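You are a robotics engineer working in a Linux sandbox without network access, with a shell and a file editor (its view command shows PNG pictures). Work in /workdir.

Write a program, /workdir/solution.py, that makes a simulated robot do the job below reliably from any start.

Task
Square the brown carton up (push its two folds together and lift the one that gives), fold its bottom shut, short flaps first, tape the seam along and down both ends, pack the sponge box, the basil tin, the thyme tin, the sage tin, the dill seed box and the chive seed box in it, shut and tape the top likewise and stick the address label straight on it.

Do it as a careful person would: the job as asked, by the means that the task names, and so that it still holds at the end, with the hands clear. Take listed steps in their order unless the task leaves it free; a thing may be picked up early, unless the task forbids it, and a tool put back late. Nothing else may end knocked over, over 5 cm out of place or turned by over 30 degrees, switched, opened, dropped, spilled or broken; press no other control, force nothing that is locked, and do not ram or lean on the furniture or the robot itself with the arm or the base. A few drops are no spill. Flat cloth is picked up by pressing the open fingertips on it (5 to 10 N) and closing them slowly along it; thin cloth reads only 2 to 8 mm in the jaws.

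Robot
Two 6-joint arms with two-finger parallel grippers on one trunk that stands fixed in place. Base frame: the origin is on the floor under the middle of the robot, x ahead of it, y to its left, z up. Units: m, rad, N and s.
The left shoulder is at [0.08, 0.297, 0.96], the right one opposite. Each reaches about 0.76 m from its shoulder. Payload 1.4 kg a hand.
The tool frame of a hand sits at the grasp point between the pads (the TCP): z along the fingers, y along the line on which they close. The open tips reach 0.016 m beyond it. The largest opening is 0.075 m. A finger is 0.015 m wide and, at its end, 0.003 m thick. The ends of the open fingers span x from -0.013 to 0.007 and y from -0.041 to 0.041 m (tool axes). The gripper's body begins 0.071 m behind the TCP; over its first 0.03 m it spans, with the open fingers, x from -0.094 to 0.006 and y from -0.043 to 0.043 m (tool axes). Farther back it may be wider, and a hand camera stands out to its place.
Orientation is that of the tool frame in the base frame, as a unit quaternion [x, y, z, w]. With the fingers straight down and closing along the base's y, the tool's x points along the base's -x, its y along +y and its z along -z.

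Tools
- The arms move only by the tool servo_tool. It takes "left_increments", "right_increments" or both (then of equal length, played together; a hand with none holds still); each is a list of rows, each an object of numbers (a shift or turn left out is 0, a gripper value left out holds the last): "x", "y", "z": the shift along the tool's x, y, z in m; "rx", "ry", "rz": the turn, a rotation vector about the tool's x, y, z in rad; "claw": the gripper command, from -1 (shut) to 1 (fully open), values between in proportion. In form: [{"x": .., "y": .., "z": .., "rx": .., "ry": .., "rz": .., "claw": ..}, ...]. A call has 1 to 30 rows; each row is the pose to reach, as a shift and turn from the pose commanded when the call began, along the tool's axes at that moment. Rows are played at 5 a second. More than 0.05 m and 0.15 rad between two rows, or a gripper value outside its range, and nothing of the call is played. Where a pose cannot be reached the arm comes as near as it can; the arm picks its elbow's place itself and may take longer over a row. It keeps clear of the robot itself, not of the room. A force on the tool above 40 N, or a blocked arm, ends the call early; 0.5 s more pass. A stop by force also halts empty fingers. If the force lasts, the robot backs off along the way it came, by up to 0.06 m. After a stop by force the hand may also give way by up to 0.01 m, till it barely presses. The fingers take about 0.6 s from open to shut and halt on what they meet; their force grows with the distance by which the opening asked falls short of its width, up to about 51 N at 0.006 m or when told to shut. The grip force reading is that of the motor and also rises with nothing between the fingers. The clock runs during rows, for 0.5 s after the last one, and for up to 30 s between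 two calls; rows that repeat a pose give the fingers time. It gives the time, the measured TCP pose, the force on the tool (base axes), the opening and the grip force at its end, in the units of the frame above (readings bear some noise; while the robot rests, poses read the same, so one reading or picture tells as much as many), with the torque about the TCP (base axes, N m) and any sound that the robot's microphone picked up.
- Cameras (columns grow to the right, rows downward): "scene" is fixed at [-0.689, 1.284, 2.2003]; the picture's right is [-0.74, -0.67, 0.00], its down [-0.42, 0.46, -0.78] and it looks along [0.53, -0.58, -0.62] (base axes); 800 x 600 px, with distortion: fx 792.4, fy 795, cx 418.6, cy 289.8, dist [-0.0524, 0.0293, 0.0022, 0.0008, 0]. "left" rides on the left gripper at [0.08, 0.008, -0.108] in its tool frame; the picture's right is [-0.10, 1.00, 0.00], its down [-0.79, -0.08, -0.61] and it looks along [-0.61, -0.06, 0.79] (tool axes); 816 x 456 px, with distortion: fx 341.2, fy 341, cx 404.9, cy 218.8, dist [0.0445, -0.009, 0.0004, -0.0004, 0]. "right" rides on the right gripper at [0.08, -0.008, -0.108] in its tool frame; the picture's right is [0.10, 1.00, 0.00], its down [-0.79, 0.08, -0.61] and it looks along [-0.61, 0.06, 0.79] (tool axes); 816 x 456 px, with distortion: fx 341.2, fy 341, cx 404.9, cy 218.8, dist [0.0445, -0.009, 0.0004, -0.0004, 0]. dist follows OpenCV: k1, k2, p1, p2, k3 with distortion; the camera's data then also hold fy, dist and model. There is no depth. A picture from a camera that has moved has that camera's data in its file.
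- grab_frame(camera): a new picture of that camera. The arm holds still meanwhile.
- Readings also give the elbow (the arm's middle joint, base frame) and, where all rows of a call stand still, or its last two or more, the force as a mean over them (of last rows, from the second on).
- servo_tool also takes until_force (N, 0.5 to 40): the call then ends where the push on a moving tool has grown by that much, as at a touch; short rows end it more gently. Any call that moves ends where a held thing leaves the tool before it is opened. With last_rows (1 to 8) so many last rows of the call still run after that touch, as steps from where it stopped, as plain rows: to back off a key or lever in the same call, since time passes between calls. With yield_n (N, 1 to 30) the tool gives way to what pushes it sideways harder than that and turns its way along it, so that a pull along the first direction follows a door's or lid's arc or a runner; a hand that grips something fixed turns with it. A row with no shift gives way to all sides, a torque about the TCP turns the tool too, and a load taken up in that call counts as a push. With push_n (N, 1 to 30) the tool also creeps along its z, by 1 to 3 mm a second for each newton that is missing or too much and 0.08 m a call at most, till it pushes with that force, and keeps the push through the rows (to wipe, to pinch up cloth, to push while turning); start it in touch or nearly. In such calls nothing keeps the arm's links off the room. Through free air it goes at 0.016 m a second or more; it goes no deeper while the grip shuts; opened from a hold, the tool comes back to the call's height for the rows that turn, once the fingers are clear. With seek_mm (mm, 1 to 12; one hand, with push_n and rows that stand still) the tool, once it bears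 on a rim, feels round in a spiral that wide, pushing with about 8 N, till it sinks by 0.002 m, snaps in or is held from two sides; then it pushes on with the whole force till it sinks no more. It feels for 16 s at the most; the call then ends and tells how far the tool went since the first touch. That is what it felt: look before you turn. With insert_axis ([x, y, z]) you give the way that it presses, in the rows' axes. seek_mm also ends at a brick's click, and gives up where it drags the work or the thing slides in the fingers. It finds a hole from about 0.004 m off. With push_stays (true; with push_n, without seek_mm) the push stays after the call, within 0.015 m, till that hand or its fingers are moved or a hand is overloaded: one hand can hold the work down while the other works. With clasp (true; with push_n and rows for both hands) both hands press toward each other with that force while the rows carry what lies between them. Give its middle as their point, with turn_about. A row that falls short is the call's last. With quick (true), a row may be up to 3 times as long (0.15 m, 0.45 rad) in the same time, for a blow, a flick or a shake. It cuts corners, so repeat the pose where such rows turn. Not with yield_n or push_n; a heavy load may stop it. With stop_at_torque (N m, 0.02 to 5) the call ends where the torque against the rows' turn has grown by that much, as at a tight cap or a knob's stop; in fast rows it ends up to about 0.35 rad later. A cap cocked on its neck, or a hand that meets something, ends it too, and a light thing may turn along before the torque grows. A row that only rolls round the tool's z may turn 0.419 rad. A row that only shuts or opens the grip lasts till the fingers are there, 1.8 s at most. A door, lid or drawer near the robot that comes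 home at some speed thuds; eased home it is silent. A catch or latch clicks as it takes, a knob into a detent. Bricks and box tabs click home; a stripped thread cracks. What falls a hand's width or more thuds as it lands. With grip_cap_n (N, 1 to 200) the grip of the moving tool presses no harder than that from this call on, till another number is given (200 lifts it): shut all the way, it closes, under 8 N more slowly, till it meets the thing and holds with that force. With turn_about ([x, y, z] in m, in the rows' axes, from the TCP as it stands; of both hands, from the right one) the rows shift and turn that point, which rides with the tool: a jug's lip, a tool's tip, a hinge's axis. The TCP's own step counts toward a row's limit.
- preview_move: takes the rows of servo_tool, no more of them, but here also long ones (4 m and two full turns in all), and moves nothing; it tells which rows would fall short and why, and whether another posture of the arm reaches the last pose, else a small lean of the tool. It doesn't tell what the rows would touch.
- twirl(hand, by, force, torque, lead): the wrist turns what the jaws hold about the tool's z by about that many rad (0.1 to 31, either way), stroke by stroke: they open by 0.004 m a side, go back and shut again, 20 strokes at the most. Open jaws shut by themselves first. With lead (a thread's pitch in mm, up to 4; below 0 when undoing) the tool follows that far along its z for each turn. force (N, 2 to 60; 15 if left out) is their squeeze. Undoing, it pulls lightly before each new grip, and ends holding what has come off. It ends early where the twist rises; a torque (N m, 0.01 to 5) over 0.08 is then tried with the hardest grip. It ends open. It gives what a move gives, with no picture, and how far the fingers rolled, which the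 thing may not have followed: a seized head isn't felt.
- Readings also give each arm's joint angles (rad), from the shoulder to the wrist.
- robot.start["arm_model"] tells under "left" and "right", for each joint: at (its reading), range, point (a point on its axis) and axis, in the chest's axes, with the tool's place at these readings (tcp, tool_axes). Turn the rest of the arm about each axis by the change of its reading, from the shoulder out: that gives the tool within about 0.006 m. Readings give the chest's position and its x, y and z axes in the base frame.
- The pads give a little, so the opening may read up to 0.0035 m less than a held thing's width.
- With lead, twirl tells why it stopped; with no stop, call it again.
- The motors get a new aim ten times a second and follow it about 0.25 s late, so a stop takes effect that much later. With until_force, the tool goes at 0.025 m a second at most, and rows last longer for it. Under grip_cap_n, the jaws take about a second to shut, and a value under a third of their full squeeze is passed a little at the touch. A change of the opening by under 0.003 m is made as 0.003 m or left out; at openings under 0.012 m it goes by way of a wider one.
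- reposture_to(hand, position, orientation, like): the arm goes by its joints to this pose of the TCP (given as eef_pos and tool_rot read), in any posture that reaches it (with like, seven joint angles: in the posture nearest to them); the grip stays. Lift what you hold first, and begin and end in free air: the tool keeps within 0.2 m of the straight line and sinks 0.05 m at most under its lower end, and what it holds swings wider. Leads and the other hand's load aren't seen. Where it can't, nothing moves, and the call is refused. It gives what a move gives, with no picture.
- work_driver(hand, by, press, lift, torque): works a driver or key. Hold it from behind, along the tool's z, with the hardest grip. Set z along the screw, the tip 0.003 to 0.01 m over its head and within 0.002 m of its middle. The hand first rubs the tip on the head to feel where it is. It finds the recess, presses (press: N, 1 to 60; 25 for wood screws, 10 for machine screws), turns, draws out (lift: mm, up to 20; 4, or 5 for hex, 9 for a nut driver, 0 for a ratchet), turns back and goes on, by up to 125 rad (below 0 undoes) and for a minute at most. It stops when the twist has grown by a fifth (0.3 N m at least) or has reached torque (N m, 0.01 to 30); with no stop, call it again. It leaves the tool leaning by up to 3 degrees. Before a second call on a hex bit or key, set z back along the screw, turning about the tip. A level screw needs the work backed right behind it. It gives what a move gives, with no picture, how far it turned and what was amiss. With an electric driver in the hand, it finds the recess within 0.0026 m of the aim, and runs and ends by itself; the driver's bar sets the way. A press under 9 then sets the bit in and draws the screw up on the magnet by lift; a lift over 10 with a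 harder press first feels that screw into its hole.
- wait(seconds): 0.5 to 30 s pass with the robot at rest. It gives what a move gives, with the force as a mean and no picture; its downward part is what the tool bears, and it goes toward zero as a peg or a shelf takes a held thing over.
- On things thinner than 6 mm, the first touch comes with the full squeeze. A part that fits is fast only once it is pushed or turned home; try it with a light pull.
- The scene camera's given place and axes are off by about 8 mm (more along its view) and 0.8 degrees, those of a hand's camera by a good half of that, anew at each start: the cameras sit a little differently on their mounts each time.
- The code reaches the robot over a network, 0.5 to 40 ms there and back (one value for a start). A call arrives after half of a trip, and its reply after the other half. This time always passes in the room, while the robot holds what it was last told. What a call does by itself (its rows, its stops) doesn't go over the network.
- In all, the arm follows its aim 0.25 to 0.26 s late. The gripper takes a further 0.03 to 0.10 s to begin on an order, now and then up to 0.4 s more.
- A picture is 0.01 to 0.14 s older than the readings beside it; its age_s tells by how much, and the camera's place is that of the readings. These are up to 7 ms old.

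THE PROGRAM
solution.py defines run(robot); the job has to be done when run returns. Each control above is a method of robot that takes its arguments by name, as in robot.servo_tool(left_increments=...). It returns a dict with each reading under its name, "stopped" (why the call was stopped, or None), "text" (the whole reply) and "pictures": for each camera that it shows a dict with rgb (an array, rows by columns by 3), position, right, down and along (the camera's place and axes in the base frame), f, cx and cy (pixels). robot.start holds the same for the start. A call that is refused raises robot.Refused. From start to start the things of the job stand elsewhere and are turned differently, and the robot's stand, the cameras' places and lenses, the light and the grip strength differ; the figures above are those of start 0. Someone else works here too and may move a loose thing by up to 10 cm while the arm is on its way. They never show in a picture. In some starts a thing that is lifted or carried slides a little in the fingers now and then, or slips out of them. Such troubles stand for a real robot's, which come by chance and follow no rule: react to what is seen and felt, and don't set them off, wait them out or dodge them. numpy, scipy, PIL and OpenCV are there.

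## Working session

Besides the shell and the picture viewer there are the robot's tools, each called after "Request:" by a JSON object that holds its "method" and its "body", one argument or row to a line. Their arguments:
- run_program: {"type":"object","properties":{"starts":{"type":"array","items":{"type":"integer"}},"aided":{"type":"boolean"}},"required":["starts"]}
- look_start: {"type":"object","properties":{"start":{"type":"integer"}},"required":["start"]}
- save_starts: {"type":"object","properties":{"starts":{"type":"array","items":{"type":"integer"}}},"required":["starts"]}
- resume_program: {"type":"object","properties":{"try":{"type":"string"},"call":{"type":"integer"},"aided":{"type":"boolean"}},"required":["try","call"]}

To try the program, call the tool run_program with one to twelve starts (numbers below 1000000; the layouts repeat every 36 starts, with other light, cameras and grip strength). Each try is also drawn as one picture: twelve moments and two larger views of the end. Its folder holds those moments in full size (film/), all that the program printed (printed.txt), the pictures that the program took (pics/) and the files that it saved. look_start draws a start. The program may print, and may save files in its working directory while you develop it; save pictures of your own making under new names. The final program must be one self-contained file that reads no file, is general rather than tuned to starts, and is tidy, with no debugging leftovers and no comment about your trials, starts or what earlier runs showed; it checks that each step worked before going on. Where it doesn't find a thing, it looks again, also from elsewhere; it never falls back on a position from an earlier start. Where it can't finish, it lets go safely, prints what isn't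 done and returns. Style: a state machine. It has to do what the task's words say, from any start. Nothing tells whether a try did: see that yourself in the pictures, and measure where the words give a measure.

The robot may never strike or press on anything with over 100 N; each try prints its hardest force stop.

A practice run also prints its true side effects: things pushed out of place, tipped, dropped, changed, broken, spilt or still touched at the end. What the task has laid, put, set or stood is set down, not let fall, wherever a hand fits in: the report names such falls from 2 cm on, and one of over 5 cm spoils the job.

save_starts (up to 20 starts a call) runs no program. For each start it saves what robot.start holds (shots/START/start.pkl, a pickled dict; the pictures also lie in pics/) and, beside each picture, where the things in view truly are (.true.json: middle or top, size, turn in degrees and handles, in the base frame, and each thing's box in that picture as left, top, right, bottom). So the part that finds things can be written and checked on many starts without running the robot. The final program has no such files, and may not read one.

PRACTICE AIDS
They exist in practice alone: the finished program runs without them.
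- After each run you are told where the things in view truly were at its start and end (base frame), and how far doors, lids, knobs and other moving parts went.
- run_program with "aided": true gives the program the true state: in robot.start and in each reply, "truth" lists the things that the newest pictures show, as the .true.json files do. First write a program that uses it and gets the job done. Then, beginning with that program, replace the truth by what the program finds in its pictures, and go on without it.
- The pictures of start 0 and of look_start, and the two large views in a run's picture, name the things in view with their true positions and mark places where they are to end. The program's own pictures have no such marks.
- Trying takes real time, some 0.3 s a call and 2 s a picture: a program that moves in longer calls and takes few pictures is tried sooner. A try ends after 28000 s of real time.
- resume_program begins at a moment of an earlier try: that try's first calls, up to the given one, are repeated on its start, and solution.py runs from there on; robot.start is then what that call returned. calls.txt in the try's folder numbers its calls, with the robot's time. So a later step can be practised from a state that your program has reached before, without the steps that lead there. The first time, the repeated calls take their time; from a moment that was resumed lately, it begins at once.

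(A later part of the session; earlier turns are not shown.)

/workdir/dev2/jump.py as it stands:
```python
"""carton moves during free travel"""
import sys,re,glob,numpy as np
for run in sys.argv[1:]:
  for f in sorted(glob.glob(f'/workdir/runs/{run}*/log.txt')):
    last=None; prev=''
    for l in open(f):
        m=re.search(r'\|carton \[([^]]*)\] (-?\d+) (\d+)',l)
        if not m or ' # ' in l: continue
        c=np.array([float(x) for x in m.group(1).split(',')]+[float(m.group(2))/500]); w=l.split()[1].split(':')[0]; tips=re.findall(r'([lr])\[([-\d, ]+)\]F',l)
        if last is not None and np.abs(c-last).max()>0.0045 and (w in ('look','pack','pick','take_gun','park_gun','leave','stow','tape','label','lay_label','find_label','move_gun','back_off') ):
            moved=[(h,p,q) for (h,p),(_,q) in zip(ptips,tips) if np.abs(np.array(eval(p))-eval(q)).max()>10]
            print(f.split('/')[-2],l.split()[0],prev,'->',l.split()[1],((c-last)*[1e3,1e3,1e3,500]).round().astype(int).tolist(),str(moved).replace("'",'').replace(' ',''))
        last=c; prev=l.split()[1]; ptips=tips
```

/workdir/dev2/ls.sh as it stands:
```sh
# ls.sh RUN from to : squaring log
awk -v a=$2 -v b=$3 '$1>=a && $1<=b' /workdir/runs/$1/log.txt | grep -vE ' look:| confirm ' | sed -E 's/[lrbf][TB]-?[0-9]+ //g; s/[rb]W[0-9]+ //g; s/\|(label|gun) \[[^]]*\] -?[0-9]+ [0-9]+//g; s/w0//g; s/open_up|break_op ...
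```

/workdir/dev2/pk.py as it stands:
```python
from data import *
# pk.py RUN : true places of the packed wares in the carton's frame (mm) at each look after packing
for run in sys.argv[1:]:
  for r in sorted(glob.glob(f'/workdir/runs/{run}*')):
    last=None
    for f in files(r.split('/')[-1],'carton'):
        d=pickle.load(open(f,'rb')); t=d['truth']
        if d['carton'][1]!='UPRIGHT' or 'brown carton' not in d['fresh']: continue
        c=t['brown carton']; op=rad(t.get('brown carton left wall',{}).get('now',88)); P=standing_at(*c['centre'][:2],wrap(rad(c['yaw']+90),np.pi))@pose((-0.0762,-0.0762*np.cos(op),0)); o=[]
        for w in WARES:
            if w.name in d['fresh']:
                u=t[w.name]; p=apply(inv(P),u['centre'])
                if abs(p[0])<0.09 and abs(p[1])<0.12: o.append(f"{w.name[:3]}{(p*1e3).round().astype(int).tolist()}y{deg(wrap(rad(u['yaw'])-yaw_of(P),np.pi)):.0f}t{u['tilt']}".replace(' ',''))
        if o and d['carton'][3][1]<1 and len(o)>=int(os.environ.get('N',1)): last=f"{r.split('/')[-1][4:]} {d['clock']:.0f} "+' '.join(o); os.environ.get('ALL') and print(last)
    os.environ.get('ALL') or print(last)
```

Request:
{"method": "run_program", "body": {
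  "starts": [7,11,12,39,37],
  "aided": true
}}

```text
start 7: the program ran to its end; ended at 1955 s after 786 calls; force stops 0; side effects: none; picture: runs/112_start7/film.png
truly, at the start (base frame, m): brown carton middle [0.489, 0.098, 0.742], turned -106.0 degrees; sponge box middle [0.512, 0.433, 0.77], turned -100.0 degrees; brown carton inside top [0.446, 0.11, 0.818], turned -106.0 degrees; basil tin middle [0.325, 0.375, 0.765], turned -110.0 degrees; thyme tin middle [0.411, 0.356, 0.765], turned -102.0 degrees; sage tin middle [0.497, 0.337, 0.765], turned -95.0 degrees; dill seed box middle [0.344, 0.47, 0.761], turned -105.0 degrees; chive seed box middle [0.424, 0.452, 0.761], turned -103.0 degrees; address label middle [0.504, -0.415, 0.824], turned -91.0 degrees; brown carton back bottom flap middle [0.363, -0.023, 0.751], turned to 0.0 degrees (shut 90.0, open 0.0); brown carton right bottom flap middle [0.358, -0.057, 0.744], turned to -0.0 degrees (shut 90.0, open 0.0); goods board middle [0.422, 0.405, 0.744], turned -102.0 degrees; brown carton back wall middle [0.449, -0.047, 0.751], turned to 178.0 degrees (shut 90.0, open 0.0); brown carton front bottom flap middle [0.404, 0.122, 0.742], turned to 0.0 degrees (shut 90.0, open 0.0); brown carton left bottom flap middle [0.417, 0.155, 0.748], turned to 0.0 degrees (shut 90.0, open 0.0); brown carton left wall middle [0.499, 0.132, 0.748], turned to 2.0 degrees (shut 90.0, open 0.0)
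truly, at the end (base frame, m): brown carton middle [0.507, -0.002, 0.792], turned -80.0 degrees; address label middle [0.397, -0.03, 0.845], turned 10.0 degrees; goods board middle [0.422, 0.405, 0.744], turned -102.0 degrees; green tape gun middle [0.512, -0.28, 0.778], turned -1.0 degrees; label feeder middle [0.53, -0.415, 0.786], turned -91.0 degrees; tape board middle [0.511, -0.347, 0.744], turned -91.0 degrees; brown carton right top flap middle [0.444, -0.092, 0.839], turned to 90.2 degrees (shut 90.0, open 0.0); brown carton right wall middle [0.452, -0.129, 0.792], turned to 87.4 degrees (shut 90.0, open 0.0); brown carton back top flap middle [0.395, -0.029, 0.843], turned to 90.0 degrees (shut 90.0, open 0.0); brown carton back wall middle [0.357, -0.036, 0.792], turned to 92.6 degrees (shut 90.0, open 0.0); brown carton front top flap middle [0.469, -0.009, 0.843], turned to 90.2 degrees (shut 90.0, open 0.0); brown carton left top flap middle [0.42, 0.054, 0.838], turned to 91.3 degrees (shut 90.0, open 0.0); brown carton left wall middle [0.412, 0.091, 0.792], turned to 87.4 degrees (shut 90.0, open 0.0)
truly, parts that move: brown carton back bottom flap turns from 90 (shut) to 0 (open) degrees: 0 at the start, -9.1 to 90.4 on the way, 90 at the end; brown carton right bottom flap turns from 90 (shut) to 0 (open) degrees: -0 at the start, -0 to 153.4 on the way, 89.7 at the end; brown carton back wall turns from 90 (shut) to 0 (open) degrees: 178 at the start, 45 to 178 on the way, 92.6 at the end; brown carton front bottom flap turns from 90 (shut) to 0 (open) degrees: 0 at the start, -8.2 to 90.4 on the way, 90 at the end; brown carton left bottom flap turns from 90 (shut) to 0 (open) degrees: 0 at the start, 0 to 153.3 on the way, 89.7 at the end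; brown carton left wall turns from 90 (shut) to 0 (open) degrees: 2 at the start, 2 to 116.1 on the way, 87.4 at the end; brown carton left top flap turns from 90 (shut) to 0 (open) degrees: 0 at the start, 0 to 152.4 on the way, 91.3 at the end; brown carton front top flap turns from 90 (shut) to 0 (open) degrees: 0 at the start, -10.5 to 90.3 on the way, 90.2 at the end
SURVEY 0; OPEN 154; SQUARE 279; STAND 335; FOLD_SHORT 387; FOLD_LONG 482; TAPE 601; CHECK_TAPE 799; TURN 848; PACK 932; FOLD_SHORT 1327; FOLD_LONG 1458; TAPE 1573; CHECK_TAPE 1756; RETURN_GUN 1806; Trying to put the tape gun back: what was held slipped from the fingers.
  at 1824 return_gun:2235 move_gun:2140 follow:409
LABEL 1861; DONE 1944; END DONE 1955 cpu 295

start 11: the program ran to its end; ended at 2150 s after 851 calls; force stops 0; side effects: none; picture: runs/112_start11/film.png
truly, at the start (base frame, m): brown carton middle [0.468, 0.061, 0.742], turned -88.0 degrees; sponge box middle [0.565, 0.404, 0.77], turned -90.0 degrees; brown carton inside top [0.424, 0.059, 0.818], turned -88.0 degrees; basil tin middle [0.39, 0.315, 0.765], turned -101.0 degrees; thyme tin middle [0.478, 0.311, 0.765], turned -93.0 degrees; sage tin middle [0.566, 0.307, 0.765], turned -85.0 degrees; dill seed box middle [0.393, 0.412, 0.761], turned -95.0 degrees; chive seed box middle [0.475, 0.408, 0.761], turned -93.0 degrees; address label middle [0.506, -0.429, 0.824], turned -84.0 degrees; brown carton back bottom flap middle [0.385, -0.092, 0.751], turned to 0.0 degrees (shut 90.0, open 0.0); brown carton front bottom flap middle [0.38, 0.058, 0.742], turned to 0.0 degrees (shut 90.0, open 0.0); brown carton left bottom flap middle [0.382, 0.093, 0.748], turned to 0.0 degrees (shut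 90.0, open 0.0); brown carton back wall middle [0.473, -0.089, 0.751], turned to 178.0 degrees (shut 90.0, open 0.0); brown carton left wall middle [0.467, 0.096, 0.748], turned to 2.0 degrees (shut 90.0, open 0.0); goods board middle [0.481, 0.361, 0.744], turned -93.0 degrees; brown carton back top flap middle [0.562, -0.086, 0.751], turned to 0.0 degrees (shut 90.0, open 0.0)
truly, at the end (base frame, m): brown carton middle [0.539, -0.041, 0.792], turned -79.0 degrees; address label middle [0.432, -0.066, 0.845], turned 11.0 degrees; green tape gun middle [0.489, -0.296, 0.778], turned 6.0 degrees; brown carton right top flap middle [0.476, -0.132, 0.839], turned to 91.0 degrees (shut 90.0, open 0.0); brown carton right wall middle [0.485, -0.169, 0.792], turned to 87.4 degrees (shut 90.0, open 0.0); tape board middle [0.505, -0.361, 0.744], turned -84.0 degrees; label feeder middle [0.533, -0.426, 0.786], turned -84.0 degrees; brown carton back top flap middle [0.427, -0.069, 0.843], turned to 90.1 degrees (shut 90.0, open 0.0); brown carton back wall middle [0.389, -0.076, 0.792], turned to 92.6 degrees (shut 90.0, open 0.0); goods board middle [0.481, 0.361, 0.744], turned -93.0 degrees; brown carton front top flap middle [0.501, -0.048, 0.843], turned to 90.1 degrees (shut 90.0, open 0.0); brown carton left top flap middle [0.452, 0.014, 0.838], turned to 91.9 degrees (shut 90.0, open 0.0); brown carton left bottom flap middle [0.452, 0.014, 0.745], turned to 89.7 degrees (shut 90.0, open 0.0); brown carton left wall middle [0.443, 0.051, 0.792], turned to 87.4 degrees (shut 90.0, open 0.0)
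truly, parts that move: brown carton back bottom flap turns from 90 (shut) to 0 (open) degrees: 0 at the start, -9.1 to 90.4 on the way, 90 at the end; brown carton front bottom flap turns from 90 (shut) to 0 (open) degrees: 0 at the start, -7.7 to 90.4 on the way, 90 at the end; brown carton left bottom flap turns from 90 (shut) to 0 (open) degrees: 0 at the start, 0 to 157.2 on the way, 89.7 at the end; brown carton back wall turns from 90 (shut) to 0 (open) degrees: 178 at the start, 45 to 178 on the way, 92.6 at the end; brown carton left wall turns from 90 (shut) to 0 (open) degrees: 2 at the start, 2 to 116.4 on the way, 87.4 at the end; brown carton back top flap turns from 90 (shut) to 0 (open) degrees: 0 at the start, -8.8 to 90.4 on the way, 90.1 at the end; brown carton left top flap turns from 90 (shut) to 0 (open) degrees: 0 at the start, -0.1 to 153.4 on the way, 91.9 at the end; brown carton front top flap turns from 90 (shut) to 0 (open) degrees: 0 at the start, -10.7 to 90.4 on the way, 90.1 at the end
SURVEY 0; OPEN 156; SQUARE 281; STAND 339; FOLD_SHORT 393; FOLD_LONG 492; TAPE 606; CHECK_TAPE 806; TURN 855; PACK 1023; Trying to pack the goods: what was held slipped from the fingers.
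  at 1158 pack:2276 stow:2331 travel:520
FOLD_SHORT 1475; FOLD_LONG 1576; TAPE 1740; CHECK_TAPE 1924; RETURN_GUN 1974; LABEL 1999; [slip 2025 label] Trying to stick the label on: the hand missed the label.
  at 2040 label:2365 lay_label:2377 find_hanging_label:1502
DONE 2139; END DONE 2150 cpu 344

start 12: the program ran to its end; ended at 2065 s after 817 calls; force stops 0; side effects: none; picture: runs/112_start12/film.png
truly, at the start (base frame, m): brown carton middle [0.445, 0.09, 0.742], turned -70.0 degrees; sponge box middle [0.6, 0.418, 0.77], turned -86.0 degrees; brown carton inside top [0.404, 0.074, 0.818], turned -70.0 degrees; basil tin middle [0.432, 0.317, 0.765], turned -96.0 degrees; thyme tin middle [0.52, 0.319, 0.765], turned -88.0 degrees; sage tin middle [0.608, 0.321, 0.765], turned -81.0 degrees; dill seed box middle [0.428, 0.414, 0.761], turned -91.0 degrees; chive seed box middle [0.51, 0.416, 0.761], turned -89.0 degrees; address label middle [0.416, -0.467, 0.824], turned -103.0 degrees; brown carton front bottom flap middle [0.362, 0.059, 0.742], turned to 0.0 degrees (shut 90.0, open 0.0); brown carton left bottom flap middle [0.354, 0.093, 0.748], turned to 0.0 degrees (shut 90.0, open 0.0); brown carton back bottom flap middle [0.414, -0.082, 0.751], turned to 0.0 degrees (shut 90.0, open 0.0); brown carton left wall middle [0.433, 0.123, 0.748], turned to 2.0 degrees (shut 90.0, open 0.0); goods board middle [0.519, 0.369, 0.744], turned -88.0 degrees; brown carton back wall middle [0.498, -0.051, 0.751], turned to 178.0 degrees (shut 90.0, open 0.0); brown carton left top flap middle [0.513, 0.152, 0.748], turned to 0.0 degrees (shut 90.0, open 0.0)
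truly, at the end (base frame, m): brown carton middle [0.508, -0.042, 0.792], turned -79.0 degrees; address label middle [0.399, -0.071, 0.845], turned 11.0 degrees; green tape gun middle [0.447, -0.334, 0.778], turned -13.0 degrees; brown carton right top flap middle [0.446, -0.132, 0.839], turned to 90.1 degrees (shut 90.0, open 0.0); label feeder middle [0.442, -0.473, 0.786], turned -103.0 degrees; tape board middle [0.437, -0.402, 0.744], turned -103.0 degrees; brown carton right wall middle [0.454, -0.17, 0.792], turned to 87.4 degrees (shut 90.0, open 0.0); brown carton back top flap middle [0.396, -0.07, 0.843], turned to 90.0 degrees (shut 90.0, open 0.0); brown carton back wall middle [0.359, -0.077, 0.793], turned to 92.6 degrees (shut 90.0, open 0.0); brown carton front top flap middle [0.471, -0.049, 0.843], turned to 90.2 degrees (shut 90.0, open 0.0); goods board middle [0.519, 0.369, 0.744], turned -89.0 degrees; brown carton left top flap middle [0.421, 0.013, 0.838], turned to 92.4 degrees (shut 90.0, open 0.0); brown carton left wall middle [0.413, 0.05, 0.792], turned to 87.4 degrees (shut 90.0, open 0.0)
truly, parts that move: brown carton front bottom flap turns from 90 (shut) to 0 (open) degrees: 0 at the start, -9.3 to 90.4 on the way, 90 at the end; brown carton left bottom flap turns from 90 (shut) to 0 (open) degrees: 0 at the start, 0 to 156.2 on the way, 89.7 at the end; brown carton back bottom flap turns from 90 (shut) to 0 (open) degrees: 0 at the start, -9.4 to 90.4 on the way, 90 at the end; brown carton left wall turns from 90 (shut) to 0 (open) degrees: 2 at the start, 2 to 117.2 on the way, 87.4 at the end; brown carton back wall turns from 90 (shut) to 0 (open) degrees: 178 at the start, 45 to 178 on the way, 92.6 at the end; brown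 carton left top flap turns from 90 (shut) to 0 (open) degrees: 0 at the start, 0 to 154 on the way, 92.4 at the end; brown carton front top flap turns from 90 (shut) to 0 (open) degrees: 0 at the start, -11.2 to 90.4 on the way, 90.2 at the end; brown carton right bottom flap turns from 90 (shut) to 0 (open) degrees: -0 at the start, -0 to 154.8 on the way, 89.7 at the end
SURVEY 0; OPEN 155; SQUARE 299; STAND 355; FOLD_SHORT 406; FOLD_LONG 502; TAPE 675; CHECK_TAPE 882; TURN 932; PACK 1017; Trying to pack the goods: what was held slipped from the fingers.
  at 1221 pack:2276 stow:2331 travel:520
FOLD_SHORT 1470; FOLD_LONG 1604; TAPE 1717; CHECK_TAPE 1895; RETURN_GUN 1944; LABEL 1970; DONE 2054; END DONE 2065 cpu 303

start 39: the program ran to its end; ended at 2112 s after 834 calls; force stops 0; side effects: none; picture: runs/112_start39/film.png
truly, at the start (base frame, m): brown carton middle [0.525, 0.048, 0.742], turned -98.0 degrees; sponge box middle [0.591, 0.283, 0.77], turned 180.0 degrees; brown carton inside top [0.481, 0.054, 0.818], turned -98.0 degrees; basil tin middle [0.502, 0.458, 0.765], turned 169.0 degrees; thyme tin middle [0.498, 0.37, 0.765], turned 177.0 degrees; sage tin middle [0.494, 0.282, 0.765], turned -175.0 degrees; dill seed box middle [0.599, 0.455, 0.761], turned 175.0 degrees; chive seed box middle [0.596, 0.373, 0.761], turned 177.0 degrees; address label middle [0.5, -0.455, 0.824], turned -86.0 degrees; brown carton back bottom flap middle [0.418, -0.089, 0.751], turned to 0.0 degrees (shut 90.0, open 0.0); brown carton right bottom flap middle [0.417, -0.124, 0.744], turned to -0.0 degrees (shut 90.0, open 0.0); brown carton front bottom flap middle [0.437, 0.06, 0.742], turned to 0.0 degrees (shut 90.0, open 0.0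); brown carton left bottom flap middle [0.446, 0.094, 0.748], turned to 0.0 degrees (shut 90.0, open 0.0); brown carton back wall middle [0.506, -0.1, 0.751], turned to 178.0 degrees (shut 90.0, open 0.0); brown carton left wall middle [0.53, 0.083, 0.748], turned to 2.0 degrees (shut 90.0, open 0.0); brown carton back top flap middle [0.594, -0.112, 0.751], turned to 0.0 degrees (shut 90.0, open 0.0)
truly, at the end (base frame, m): brown carton middle [0.515, 0.053, 0.792], turned -113.0 degrees; thyme tin middle [0.473, 0.035, 0.763], turned 67.0 degrees; dill seed box middle [0.492, 0.09, 0.791], turned 80.0 degrees; chive seed box middle [0.662, 0.372, 0.758], turned 177.0 degrees; address label middle [0.5, -0.455, 0.824], turned -86.0 degrees; green tape gun middle [0.489, -0.322, 0.778], turned 5.0 degrees; tape board middle [0.5, -0.387, 0.744], turned -86.0 degrees; label feeder middle [0.526, -0.453, 0.786], turned -86.0 degrees; brown carton right top flap middle [0.399, -0.024, 0.877], turned to -0.1 degrees (shut 90.0, open 0.0); brown carton left top flap middle [0.486, 0.182, 0.877], turned to 1.0 degrees (shut 90.0, open 0.0); goods board middle [0.548, 0.368, 0.744], turned 177.0 degrees; brown carton right wall middle [0.399, -0.024, 0.792], turned to 87.4 degrees (shut 90.0, open 0.0); brown carton back top flap middle [0.371, 0.106, 0.881], turned to 0.3 degrees (shut 90.0, open 0.0); brown carton left wall middle [0.486, 0.183, 0.792], turned to 87.4 degrees (shut 90.0, open 0.0); brown carton back wall middle [0.37, 0.106, 0.792], turned to 92.6 degrees (shut 90.0, open 0.0); brown carton left bottom flap middle [0.473, 0.147, 0.746], turned to 89.9 degrees (shut 90.0, open 0.0)
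truly, parts that move: brown carton back bottom flap turns from 90 (shut) to 0 (open) degrees: 0 at the start, -9.6 to 90.4 on the way, 90 at the end; brown carton right bottom flap turns from 90 (shut) to 0 (open) degrees: -0 at the start, -0 to 153.2 on the way, 89.9 at the end; brown carton front bottom flap turns from 90 (shut) to 0 (open) degrees: 0 at the start, -7.7 to 90.5 on the way, 90.2 at the end; brown carton left bottom flap turns from 90 (shut) to 0 (open) degrees: 0 at the start, 0 to 157.4 on the way, 89.9 at the end; brown carton back wall turns from 90 (shut) to 0 (open) degrees: 178 at the start, 45 to 178 on the way, 92.6 at the end; brown carton left wall turns from 90 (shut) to 0 (open) degrees: 2 at the start, 2 to 115.9 on the way, 87.4 at the end; brown carton back top flap turns from 90 (shut) to 0 (open) degrees: 0 at the start, 0 to 1.3 on the way, 0.3 at the end; brown carton left top flap turns from 90 (shut) to 0 (open) degrees: 0 at the start, 0 to 1 on the way, 1 at the end
SURVEY 0; OPEN 153; SQUARE 275; STAND 334; FOLD_SHORT 392; FOLD_LONG 485; TAPE 639; CHECK_TAPE 860; TURN 916; PACK 1039; Trying to pack the goods: what was held slipped from the fingers.
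  at 1194 pack:2275 pick:2303 follow:409
Trying to pack the goods: the carton has been moved.
  at 1422 pack:2276 stow:2332 confirm_carton:1411
Trying to pack the goods: the hand missed the chive seed box.
  at 1680 pack:2275 pick:2300
Trying to pack the goods: the hand did not come over what it is to take.
  at 1735 pack:2275 pick:2294 come_over:1932
Trying to pack the goods: the hand did not come over what it is to take.
  at 1790 pack:2275 pick:2294 come_over:1932
Trying to pack the goods: the hand did not come over what it is to take.
  at 1847 pack:2275 pick:2294 come_over:1932
Trying to pack the goods: the hand did not come over what it is to take.
  at 1899 pack:2275 pick:2294 come_over:1932
Trying to pack the goods: the hand did not come over what it is to take.
  at 1952 pack:2275 pick:2294 come_over:1932
Trying to pack the goods: the hand did not come over what it is to take.
  at 2007 pack:2275 pick:2294 come_over:1932
Trying to pack the goods: the hand did not come over what it is to take.
  at 2060 pack:2275 pick:2294 come_over:1932
END PACK 2112 cpu 348

start 37: the program ran to its end; ended at 1935 s after 749 calls; force stops 0; side effects: none; picture: runs/112_start37/film.png
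truly, at the start (base frame, m): brown carton middle [0.417, 0.022, 0.742], turned -104.0 degrees; sponge box middle [0.384, 0.276, 0.77], turned 89.0 degrees; brown carton inside top [0.373, 0.032, 0.818], turned -104.0 degrees; basil tin middle [0.56, 0.362, 0.765], turned 78.0 degrees; thyme tin middle [0.472, 0.368, 0.765], turned 86.0 degrees; sage tin middle [0.384, 0.373, 0.765], turned 94.0 degrees; dill seed box middle [0.555, 0.265, 0.761], turned 83.0 degrees; chive seed box middle [0.473, 0.27, 0.761], turned 86.0 degrees; address label middle [0.442, -0.482, 0.824], turned -88.0 degrees; brown carton back bottom flap middle [0.294, -0.102, 0.751], turned to 0.0 degrees (shut 90.0, open 0.0); brown carton front bottom flap middle [0.33, 0.043, 0.742], turned to 0.0 degrees (shut 90.0, open 0.0); brown carton left bottom flap middle [0.343, 0.076, 0.748], turned to 0.0 degrees (shut 90.0, open 0.0); brown carton back wall middle [0.381, -0.124, 0.751], turned to 178.0 degrees (shut 90.0, open 0.0); brown carton left wall middle [0.425, 0.056, 0.748], turned to 2.0 degrees (shut 90.0, open 0.0); goods board middle [0.469, 0.318, 0.744], turned 86.0 degrees; brown carton back top flap middle [0.467, -0.145, 0.751], turned to 0.0 degrees (shut 90.0, open 0.0)
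truly, at the end (base frame, m): brown carton middle [0.528, -0.055, 0.792], turned -80.0 degrees; address label middle [0.421, -0.081, 0.846], turned 11.0 degrees; green tape gun middle [0.437, -0.348, 0.778], turned 2.0 degrees; brown carton right top flap middle [0.465, -0.145, 0.839], turned to 90.7 degrees (shut 90.0, open 0.0); tape board middle [0.445, -0.414, 0.744], turned -88.0 degrees; brown carton right wall middle [0.473, -0.182, 0.792], turned to 87.4 degrees (shut 90.0, open 0.0); label feeder middle [0.468, -0.481, 0.786], turned -88.0 degrees; brown carton back top flap middle [0.416, -0.082, 0.843], turned to 90.1 degrees (shut 90.0, open 0.0); brown carton back wall middle [0.378, -0.089, 0.792], turned to 92.6 degrees (shut 90.0, open 0.0); goods board middle [0.469, 0.318, 0.744], turned 86.0 degrees; brown carton front top flap middle [0.49, -0.062, 0.843], turned to 90.3 degrees (shut 90.0, open 0.0); brown carton left top flap middle [0.441, 0.001, 0.836], turned to 95.1 degrees (shut 90.0, open 0.0); brown carton left bottom flap middle [0.441, 0.001, 0.745], turned to 89.7 degrees (shut 90.0, open 0.0); brown carton left wall middle [0.433, 0.038, 0.792], turned to 87.4 degrees (shut 90.0, open 0.0)
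truly, parts that move: brown carton back bottom flap turns from 90 (shut) to 0 (open) degrees: 0 at the start, -1.5 to 90.4 on the way, 90 at the end; brown carton front bottom flap turns from 90 (shut) to 0 (open) degrees: 0 at the start, -1.5 to 90.4 on the way, 90 at the end; brown carton left bottom flap turns from 90 (shut) to 0 (open) degrees: 0 at the start, 0 to 153.1 on the way, 89.7 at the end; brown carton back wall turns from 90 (shut) to 0 (open) degrees: 178 at the start, 45 to 178 on the way, 92.6 at the end; brown carton left wall turns from 90 (shut) to 0 (open) degrees: 2 at the start, 2 to 116.2 on the way, 87.4 at the end; brown carton back top flap turns from 90 (shut) to 0 (open) degrees: 0 at the start, -8.4 to 90.4 on the way, 90.1 at the end; brown carton left top flap turns from 90 (shut) to 0 (open) degrees: 0 at the start, 0 to 158.5 on the way, 95.1 at the end; brown carton front top flap turns from 90 (shut) to 0 (open) degrees: 0 at the start, -9.9 to 90.4 on the way, 90.3 at the end
SURVEY 0; OPEN 156; SQUARE 248; STAND 303; FOLD_SHORT 357; FOLD_LONG 416; TAPE 551; CHECK_TAPE 764; TURN 814; PACK 898; FOLD_SHORT 1304; FOLD_LONG 1436; TAPE 1556; CHECK_TAPE 1760; RETURN_GUN 1810; LABEL 1836; DONE 1924; END DONE 1935 cpu 279
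```

```bash
cd /workdir; python3 dev2/jump.py 112 | cut -c1-170; python3 dev2/an.py 112 | cut -c1-220 | head -50; dev2/py dev2/pk.py 112 | cut -c1-200
```

```text
112_start12 1062.9 shove:1901 -> pack:2272 [-45, 51, 0, -6] [(l,410,127,847,289,190,979),(r,407,-158,847,330,-330,963)]
112_start12 1941.5 shove:1901 -> look:1325 [24, -36, 0, -34] [(l,332,39,848,365,135,965),(r,533,-166,849,332,-182,938)]
112_start37 945.6 shove:1901 -> pack:2272 [-42, 49, 0, -4] [(l,408,129,847,289,192,978),(r,405,-155,847,330,-329,963)]
112_start37 1807.0 shove:1901 -> look:1325 [20, -36, 0, -34] [(l,355,31,843,365,68,926),(r,552,-175,848,355,-196,936)]
112_start39 1565.7 pick:2303 -> stow:2331 [-11, -28, 0, -4] [(l,608,458,816,453,118,963)]
== 112_start11
   702 hold 0.55 [-2.4 -1.4 -0.6 -0.6]
   855 ends bareFalse[.4,.41,.36,.62,.59,.57]
   943 carton n2 0.53 ON_SIDE [ 0.446 -0.013] yaw 1 open 87 [0 0 0 0.] vs guess [31, -1, -1] ERR [-3, 1, -1] 87 [0 0 0 0.]
   983 carton n2 0.49 ON_SIDE [ 0.451 -0.014] yaw -1 open 88 [0 0 0 0.] vs guess [35, -1, -2] ERR [-3, 1, -1] 87 [0 0 0 0.]
   1157 stow:2331 STOP stopped in row 1 (left hand): the held thing left the tool; the commanded pose is now the measured one
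   1157.8 # TROUBLE what was held slipped from the fingers
   1817 hold 0.52 [-4.9 -2.1 -0.6 -0.7]
   1973 ends bareFalse[.31,.28,.26,.58,.55,.59]
   2024 label:2363 STOP stopped in row 5 (right hand): the held thing left the tool; the commanded pose is now the measured one
   2039 hanging 0.18 [-19.2 11.6 -11.3 -4.3 48.7] TROUBLE
   2039.5 # TROUBLE the hand missed the label
   2094 hanging 0.65 [ 2.7 2.7 -0. 5.5 52.4]
   fold_long2 turn2 fold_long2 label2 return_gun2 | min share {'carton': 0.37, 'gun': 0.53, 'ends': 0.45, 'wares': 0.38, 'ware': 0.4, 'label': 0.75}
== 112_start12
   770 hold 0.54 [ 1.8 -6.5 3.6 1.8]
   932 ends bareFalse[.28,.34,.33,.54,.55,.55]
   1221 stow:2331 STOP stopped in row 1 (left hand): the held thing left the tool; the commanded pose is now the measured one
   1221.0 # TROUBLE what was held slipped from the fingers
   1792 hold 0.56 [-6.4 -3.6 0. 1.7]
   1943 ends bareFalse[.36,.25,.31,.55,.53,.54]
   2009 hanging 0.66 [ 2.6 -0.8 0.2 8. 47.6]
   open2 fold_long2 fold_long3 fold_long2 | min share {'carton': 0.43, 'gun': 0.42, 'ends': 0.6, 'wares': 0.48, 'ware': 0.49, 'label': 0.79}
== 112_start37
   652 hold 0.5 [-1.9 -0.5 1.5 0.4]
   813 ends bareFalse[.45,.41,.32,.5,.56,.55]
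   1264 ware n1 0.58 chive seed box moved [-3, 2, 0] ERR [-7, 3] 0
   1648 hold 0.48 [-4.9 -3.8 -0.5 0.2]
   1809 ends bareFalse[.39,.3,.37,.49,.48,.49]
   1822 gun n1 0.57 moved [5, 1, 0] ERR [9, 0, 1]
   1875 hanging 0.68 [ 1.8 1.4 -1.1 2.5 52.2]
   fold_long2 fold_long2 | min share {'carton': 0.4, 'gun': 0.49, 'ends': 0.58, 'wares': 0.66, 'ware': 0.4, 'label': 0.81}
== 112_start39
   391 carton n2 0.48 BOTTOM_UP [ 0.452 -0.031] yaw 8 open 89 [-3 -0 3 -2.] vs guess [6, -32, -2] ERR [0, 0, 0] 88 [ 1 0 0 -0.]
   745 hold 0.53 [-3.9 -2.9 0.7 0.5]
   915 ends bareFalse[.37,.36,.37,.53,.52,.51]
   999 carton n2 0.56 ON_SIDE [ 0.468 -0.013] yaw 2 open 87 [0 0 0 0.] vs guess [35, -1, 0] ERR [-1, 1, 0] 87 [0 0 0 0.]
   1193 pick:2303 STOP stopped in row 3 (left hand): the held thing left the tool; the commanded pose is now the measured one
   1193.6 # TROUBLE what was held slipped from the fingers
   1298 ware n2 0.60 thyme tin moved [2, -1, 0] ERR [4, -1] 0
   1313 ware n2 0.60 thyme tin moved [0, 0, 0] ERR [4, -1] 0
   1332 ware n2 0.57 thyme tin moved [1, 0, 0] ERR [4, -2] 0
   1401 ware n1 0.55 sage tin moved [-99, -21, 0] ERR [-2, 0] 0
   1422 confirm n2 0.00 TROUBLE
   1422.3 # TROUBLE the carton has been moved
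   1455 carton n2 0.38 UPRIGHT [0.449 0.101] yaw -20 open 86 [2 2 8 2.] vs guess [2, -51, -1] ERR [-3, -2, -1] 87 [-1 1 1 -0.]
   1542 ware n1 0.77 dill seed box moved [-12, -5, 1] ERR [-9, -4] -1
   1546 ware n1 0.76 dill seed box moved [1, 0, 0] ERR [-9, -4] -1
   1596 carton n2 0.43 UPRIGHT [0.438 0.08 ] yaw -23 open 87 [-4 -0 6 1.] vs guess [-3, -26, -4] ERR [-5, -2, 0] 87 [-1 1 0 -0.]
   1614 ware n1 0.58 chive seed box moved [0, 12, 0] ERR [0, 8] -0
start11 1519 spo[-42,5,27]y90t3 bas[47,31,22]y77t7 thy[49,-27,23]y2t7 sag[-47,-1,63]y-79t3 dil[43,2,51]y88t0 chi[37,3,75]y-3t0
start12 1552 spo[-42,5,27]y-89t3 bas[43,25,22]y77t6 thy[43,-28,23]y1t7 sag[-46,-3,63]y5t3 dil[44,1,51]y-90t0 chi[38,1,75]y-1t0
start37 1389 spo[-44,5,27]y-89t3 bas[44,26,22]y78t6 thy[45,-27,22]y-2t7 sag[-47,-3,63]y10t3 dil[41,4,51]y-89t1 chi[34,-1,75]y-1t1
start39 2081 spo[-45,7,27]y89t3 bas[45,29,22]y-56t7 thy[45,-30,23]y-90t8 sag[-44,-5,63]y-40t3 dil[41,29,51]y-77t7
start7 1411 spo[-43,0,28]y-89t0 bas[45,29,22]y-8t6 thy[48,-29,23]y-1t7 sag[-48,-2,65]y-36t0 dil[40,1,51]y89t0 chi[36,2,75]y1t0
```

```bash
cd /workdir; bash dev2/ls.sh 112_start39 1395 1790 200 | grep -v " look:" | cut -c1-210
```

```text
1401.3 pick:2294 lW87 [0.526,0.081,0.792] -109 90  l[489,281,827]F[1,0,1]w72 r[331,-331,964]F[0,0,-1]w75
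1401.3 # ware n1 share 0.55 cpu 1 sage tin moved [-99,-21,0] ERR [-2,0] 0 
1406.0 pick:2294 lW87 [0.526,0.081,0.792] -109 90   l[590,297,826]F[-4,-1,-1]w72 r[331,-331,965]F[0,1,-1]w75
1406.0 # ware n1 share 0.57 cpu 1 sage tin moved [2,-2,0] ERR [1,-2] 0 
1408.1 pick:2294 lW87 [0.526,0.081,0.792] -109 90   l[587,299,799]F[-1,-1,2]w72 r[332,-331,965]F[1,0,0]w75
1408.1 # ware n1 share 0.57 cpu 1 sage tin moved [2,0,0] ERR [2,-2] 0 
1410.5 pick:2296 lW87 [0.526,0.081,0.792] -109 90   l[584,300,769]F[-1,0,3]w72 r[332,-331,965]F[1,0,-1]w75
1413.6 pick:2297 lW87 [0.526,0.081,0.792] -109 90   l[586,300,767]F[-6,0,0]w49 r[332,-331,965]F[0,0,0]w75
1414.7 pick:2303 lW87 [0.526,0.081,0.792] -109 90   l[586,299,821]F[0,0,-2]w49 r[332,-331,965]F[0,0,-1]w75
1422.3 stow:2331 lW87 [0.526,0.081,0.792] -109 90   l[453,114,967]F[2,-2,0]w49 r[332,-331,965]F[0,0,0]w75
1422.3 # TROUBLE the carton has been moved
1425.2 back_off:538 lW87 [0.526,0.081,0.792] -109 90   l[453,138,996]F[8,-7,3]w49 r[331,-332,965]F[0,1,-1]w75
1430.4 put_back:2308 lW87 [0.526,0.081,0.792] -109 90   l[589,301,829]F[1,0,1]w49 r[331,-332,965]F[-1,0,0]w75
1432.4 put_back:2309 lW87 [0.526,0.081,0.792] -109 90   l[585,300,769]F[-5,-1,2]w49 r[331,-332,965]F[0,1,1]w75
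1434.1 release_ware:2315 lW87 [0.526,0.081,0.792] -109 90   l[585,300,769]F[2,0,1]w65 r[331,-332,965]F[0,0,0]w75
1435.3 release_ware:2316 lW87 [0.526,0.081,0.792] -109 90   l[586,301,815]F[-5,0,-2]w65 r[331,-332,965]F[0,0,-1]w75
1436.7 back_off:538 lW87 [0.526,0.081,0.792] -109 90   l[587,340,821]F[6,0,0]w65 r[331,-332,965]F[0,0,0]w75
1455.0 # carton n2 share 0.38 cpu 3 UPRIGHT [0.449 0.101] yaw -20 open 86  dz 5 vs guess [2,-51,-1] ERR [-3,-2,-1]  87  
1455.0 # STATE pack 1
1464.6 pack:2272 lW87 [0.526,0.081,0.792] -109 90   l[369,285,978]F[0,1,0]w75 r[330,-332,964]F[0,-1,-1]w75
1469.2 # wares n2 share 0.55 cpu 3  
1480.0 pick:2294 lW87 [0.526,0.081,0.792] -109 90   l[582,301,827]F[0,1,0]w72 r[330,-332,964]F[0,0,0]w75
1480.0 # ware n1 share 0.55 cpu 1 sage tin moved [-4,0,0] ERR [0,1] 0 
1482.1 pick:2294 lW87 [0.526,0.081,0.792] -109 90   l[586,300,798]F[0,0,2]w72 r[330,-332,964]F[0,0,0]w75
1482.1 # ware n1 share 0.55 cpu 1 sage tin moved [0,0,0] ERR [0,1] 0 
1484.5 pick:2296 lW87 [0.526,0.081,0.792] -109 90   l[588,300,767]F[0,1,1]w72 r[330,-332,965]F[1,0,-1]w75
1487.6 pick:2297 lW87 [0.526,0.081,0.792] -109 90   l[588,300,766]F[-4,0,0]w49 r[330,-332,965]F[1,1,0]w75
1490.7 pick:2303 lW87 [0.526,0.081,0.792] -109 90   l[586,300,824]F[7,1,0]w49 r[330,-332,965]F[1,0,1]w75
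1498.5 stow:2331 lW87 [0.526,0.081,0.792] -109 90   l[454,111,967]F[1,0,0]w49 r[330,-332,965]F[1,0,0]w75
1502.5 stow:2334 [0.526,0.081,0.792] -109 90  l[454,111,839]F[0,0,1]w49 r[330,-332,965]F[0,0,-1]w75
1504.4 stow:2335 [0.526,0.081,0.792] -109 90  l[412,106,825]F[-3,1,0]w49 r[330,-332,965]F[1,0,0]w75
1506.1 stow:2337 [0.526,0.081,0.792] -109 90  l[412,107,824]F[1,-1,0]w58 r[330,-332,965]F[1,0,0]w75
1508.3 stow:2338 [0.526,0.081,0.792] -109 90  l[452,111,836]F[3,-1,0]w58 r[330,-332,965]F[0,0,0]w75
1510.4 stow:2345 lW87 [0.526,0.081,0.792] -109 90   l[453,112,964]F[1,1,-3]w58 r[330,-332,965]F[0,0,0]w75
1527.4 # carton n2 share 0.46 cpu 3 UPRIGHT [0.449 0.103] yaw -19 open 88  dz 1 vs guess [-1,2,1] ERR [-4,0,0]  87  
1527.4 # STATE pack 0
1534.9 pack:2272 lW87 [0.526,0.081,0.792] -109 90   l[359,237,980]F[-1,-1,1]w75 r[331,-331,964]F[-4,0,-3]w75
1542.4 pick:2294 lW87 [0.526,0.081,0.792] -109 90   l[595,454,816]F[6,2,-2]w64 r[331,-331,965]F[-2,0,-1]w75
1542.4 # ware n1 share 0.77 cpu 1 dill seed box moved [-12,-5,1] ERR [-9,-4] -1 
1546.8 pick:2294 lW87 [0.526,0.081,0.792] -109 90   l[610,459,787]F[-7,-2,-1]w64 r[331,-331,965]F[-1,0,-1]w75
1546.8 # ware n1 share 0.76 cpu 1 dill seed box moved [1,0,0] ERR [-9,-4] -1 
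1551.4 pick:2296 lW87 [0.526,0.081,0.792] -109 90   l[605,457,754]F[10,3,-2]w64 r[331,-331,965]F[-1,0,0]w75
1554.5 pick:2297 lW87 [0.526,0.081,0.792] -109 90   l[609,459,759]F[7,2,2]w41 r[331,-331,965]F[0,1,0]w75
1557.8 pick:2303 lW87 [0.526,0.081,0.792] -109 90   l[608,458,816]F[-2,-1,-1]w41 r[331,-331,965]F[0,1,0]w75
1565.7 stow:2331 lW87 [0.515,0.053,0.792] -113 90   l[453,118,963]F[-4,2,-1]w41 r[331,-331,965]F[-1,1,0]w75
1569.3 stow:2334 lW87 [0.515,0.053,0.792] -113 90  l[454,117,867]F[0,0,2]w41 r[331,-331,965]F[-2,0,-1]w75
1572.5 stow:2335 lW87 [0.515,0.053,0.792] -113 90  l[485,85,806]F[-4,2,1]w41 r[331,-331,965]F[-1,0,0]w75
1574.2 stow:2337 lW87 [0.515,0.053,0.792] -113 90  l[485,85,806]F[-4,3,0]w50 r[331,-331,965]F[0,0,1]w75
1576.7 stow:2338 lW87 [0.515,0.053,0.792] -113 90  l[455,117,866]F[-6,4,0]w50 r[331,-331,965]F[-1,0,0]w75
1578.5 stow:2345 lW87 [0.515,0.053,0.792] -113 90   l[454,117,960]F[-4,3,-1]w50 r[331,-331,965]F[0,-1,0]w75
1596.0 # carton n2 share 0.43 cpu 3 UPRIGHT [0.438 0.08 ] yaw -23 open 87  dz 2 vs guess [-3,-26,-4] ERR [-5,-2,0]  87  
1596.0 # STATE pack 0
1603.7 pack:2272 lW87 [0.515,0.053,0.792] -113 90   l[357,241,980]F[0,-1,1]w75 r[332,-333,963]F[-3,0,0]w75
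1614.9 pick:2294 lW87 [0.515,0.053,0.792] -113 90   l[591,371,818]F[3,0,1]w75 r[332,-332,963]F[0,1,0]w75
1614.9 # ware n1 share 0.58 cpu 1 chive seed box moved [0,12,0] ERR [0,8] -0 
1619.5 pick:2294 lW87 [0.515,0.053,0.792] -113 90   l[606,372,789]F[-7,1,1]w75 r[332,-332,963]F[1,1,0]w75
1623.0 back_off:538 lW87 [0.515,0.053,0.792] -113 90   l[607,372,827]F[-2,0,-2]w75 r[332,-332,963]F[0,0,0]w75
1636.5 # ware n3 share 0.52 cpu 1 chive seed box moved [-3,-13,1] ERR [-3,-5] 1 
1648.5 pick:2294 lW87 [0.515,0.053,0.792] -113 90   l[591,376,816]F[4,-1,-1]w75 r[332,-332,963]F[-1,0,-1]w75
1648.5 # ware n1 share 0.59 cpu 1 chive seed box moved [3,15,-1] ERR [0,11] -0 
1650.9 pick:2294 lW87 [0.515,0.053,0.792] -113 90   l[606,372,816]F[7,0,-1]w75 r[332,-332,963]F[0,0,0]w75
1655.2 # ware n2 share 0.57 cpu 1 chive seed box moved [2,6,0] ERR [2,17] -0 
1660.1 pick:2294 lW87 [0.515,0.053,0.792] -113 90   l[613,369,816]F[10,-2,-1]w75 r[332,-332,963]F[-1,-1,0]w75
1660.1 # ware n1 share 0.46 cpu 1 chive seed box moved [-9,-22,0] ERR [-6,-5] 0 
1662.3 pick:2294 lW87 [0.515,0.053,0.792] -113 90   l[593,380,818]F[0,0,0]w75 r[332,-332,963]F[0,0,0]w75
1662.3 # ware n1 share 0.52 cpu 1 chive seed box moved [4,11,0] ERR [-3,6] 0 
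1666.8 pick:2294 lW87 [0.515,0.053,0.792] -113 90   l[604,375,789]F[-8,0,1]w75 r[332,-332,963]F[-1,0,0]w75
1666.8 # ware n1 share 0.56 cpu 1 chive seed box moved [3,4,0] ERR [0,10] -0 
1671.4 pick:2296 lW87 [0.515,0.053,0.792] -113 90   l[606,372,756]F[4,0,-1]w75 r[332,-332,963]F[-1,0,0]w75
1677.8 pick:2297 lW87 [0.515,0.053,0.792] -113 90   l[607,378,767]F[-1,0,8]w7 r[332,-332,963]F[0,0,0]w75
1679.7 pick:2299 lW87 [0.515,0.053,0.792] -113 90   l[609,377,764]F[-8,0,4]w74 r[332,-332,963]F[0,1,-1]w75
1679.7 # TROUBLE the hand missed the chive seed box
1681.1 back_off:538 lW87 [0.515,0.053,0.792] -113 90   l[605,366,800]F[-8,0,1]w74 r[332,-332,963]F[0,0,0]w75
1684.4 back_off:538 lW87 [0.515,0.053,0.792] -113 90   l[580,366,832]F[-10,1,-1]w74 r[332,-332,963]F[0,0,0]w75
1699.7 # carton n2 share 0.45 cpu 3 UPRIGHT [0.44 0.08] yaw -23 open 87  dz -1 vs guess [2,1,0] ERR [-3,-1,0]  87  
1699.7 # STATE pack 1
1707.7 pack:2272 lW87 [0.515,0.053,0.792] -113 90   l[351,220,979]F[0,0,1]w74 r[331,-331,964]F[-2,0,-2]w75
1712.5 # wares n2 share 0.36 cpu 2  
1724.9 pick:2294 lW87 [0.515,0.053,0.792] -113 90   l[675,370,812]F[10,0,-1]w74 r[330,-331,964]F[0,0,0]w75
1724.9 # ware n1 share 0.51 cpu 1 chive seed box moved [2,3,0] ERR [1,13] 1 
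1727.6 pick:2294 lW87 [0.515,0.053,0.792] -113 90   l[679,369,807]F[6,0,0]w74 r[330,-331,964]F[1,0,0]w75
1727.6 # ware n1 share 0.49 cpu 1 chive seed box moved [-3,-1,2] ERR [-1,13] 3 
1730.0 pick:2294 lW87 [0.515,0.053,0.792] -113 90   l[679,371,806]F[7,1,-2]w74 r[330,-331,964]F[1,0,0]w75
1730.0 # ware n1 share 0.47 cpu 1 chive seed box moved [0,2,0] ERR [-2,14] 3 
1732.4 pick:2294 lW87 [0.515,0.053,0.792] -113 90   l[686,371,814]F[-9,0,0]w74 r[330,-331,964]F[0,1,1]w75
1732.4 # ware n1 share 0.42 cpu 1 chive seed box moved [3,12,-2] ERR [1,27] 1 
1734.7 pick:2294 lW87 [0.515,0.053,0.792] -113 90   l[693,368,805]F[8,0,-2]w74 r[330,-331,964]F[-1,0,0]w75
1734.7 # ware n1 share 0.48 cpu 1 chive seed box moved [1,-24,1] ERR [1,2] 3 
1734.7 # TROUBLE the hand did not come over what it is to take
1739.1 back_off:538 lW87 [0.515,0.053,0.792] -113 90   l[677,365,840]F[-11,1,0]w74 r[330,-331,964]F[1,0,0]w75
1755.5 # carton n2 share 0.44 cpu 3 UPRIGHT [0.439 0.079] yaw -23 open 88  dz 1 vs guess [-1,-1,0] ERR [-4,-2,0]  87  
1755.5 # STATE pack 2
1763.1 pack:2272 lW87 [0.515,0.053,0.792] -113 90   l[354,219,979]F[1,0,0]w74 r[331,-332,963]F[4,0,0]w75
1767.9 # wares n2 share 0.39 cpu 2  
1780.1 pick:2294 lW87 [0.515,0.053,0.792] -113 90   l[676,371,817]F[4,-1,-1]w74 r[332,-332,964]F[1,0,-1]w75
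1780.1 # ware n1 share 0.46 cpu 1 chive seed box moved [-1,4,0] ERR [-2,13] 1 
1782.8 pick:2294 lW87 [0.515,0.053,0.792] -113 90   l[684,371,822]F[-10,0,0]w74 r[332,-332,964]F[2,0,0]w75
1782.8 # ware n1 share 0.51 cpu 1 chive seed box moved [-1,3,0] ERR [-3,16] 1 
1785.2 pick:2294 lW87 [0.515,0.053,0.792] -113 90   l[683,372,807]F[2,-1,-1]w74 r[332,-332,964]F[0,0,1]w75
1785.2 # ware n1 share 0.49 cpu 1 chive seed box moved [0,-2,0] ERR [-3,14] 1 
1787.9 pick:2294 lW87 [0.515,0.053,0.792] -113 90   l[682,372,807]F[-2,-1,-1]w74 r[332,-332,964]F[1,0,0]w75
1787.9 # ware n1 share 0.48 cpu 1 chive seed box moved [0,1,2] ERR [-2,16] 3 
```

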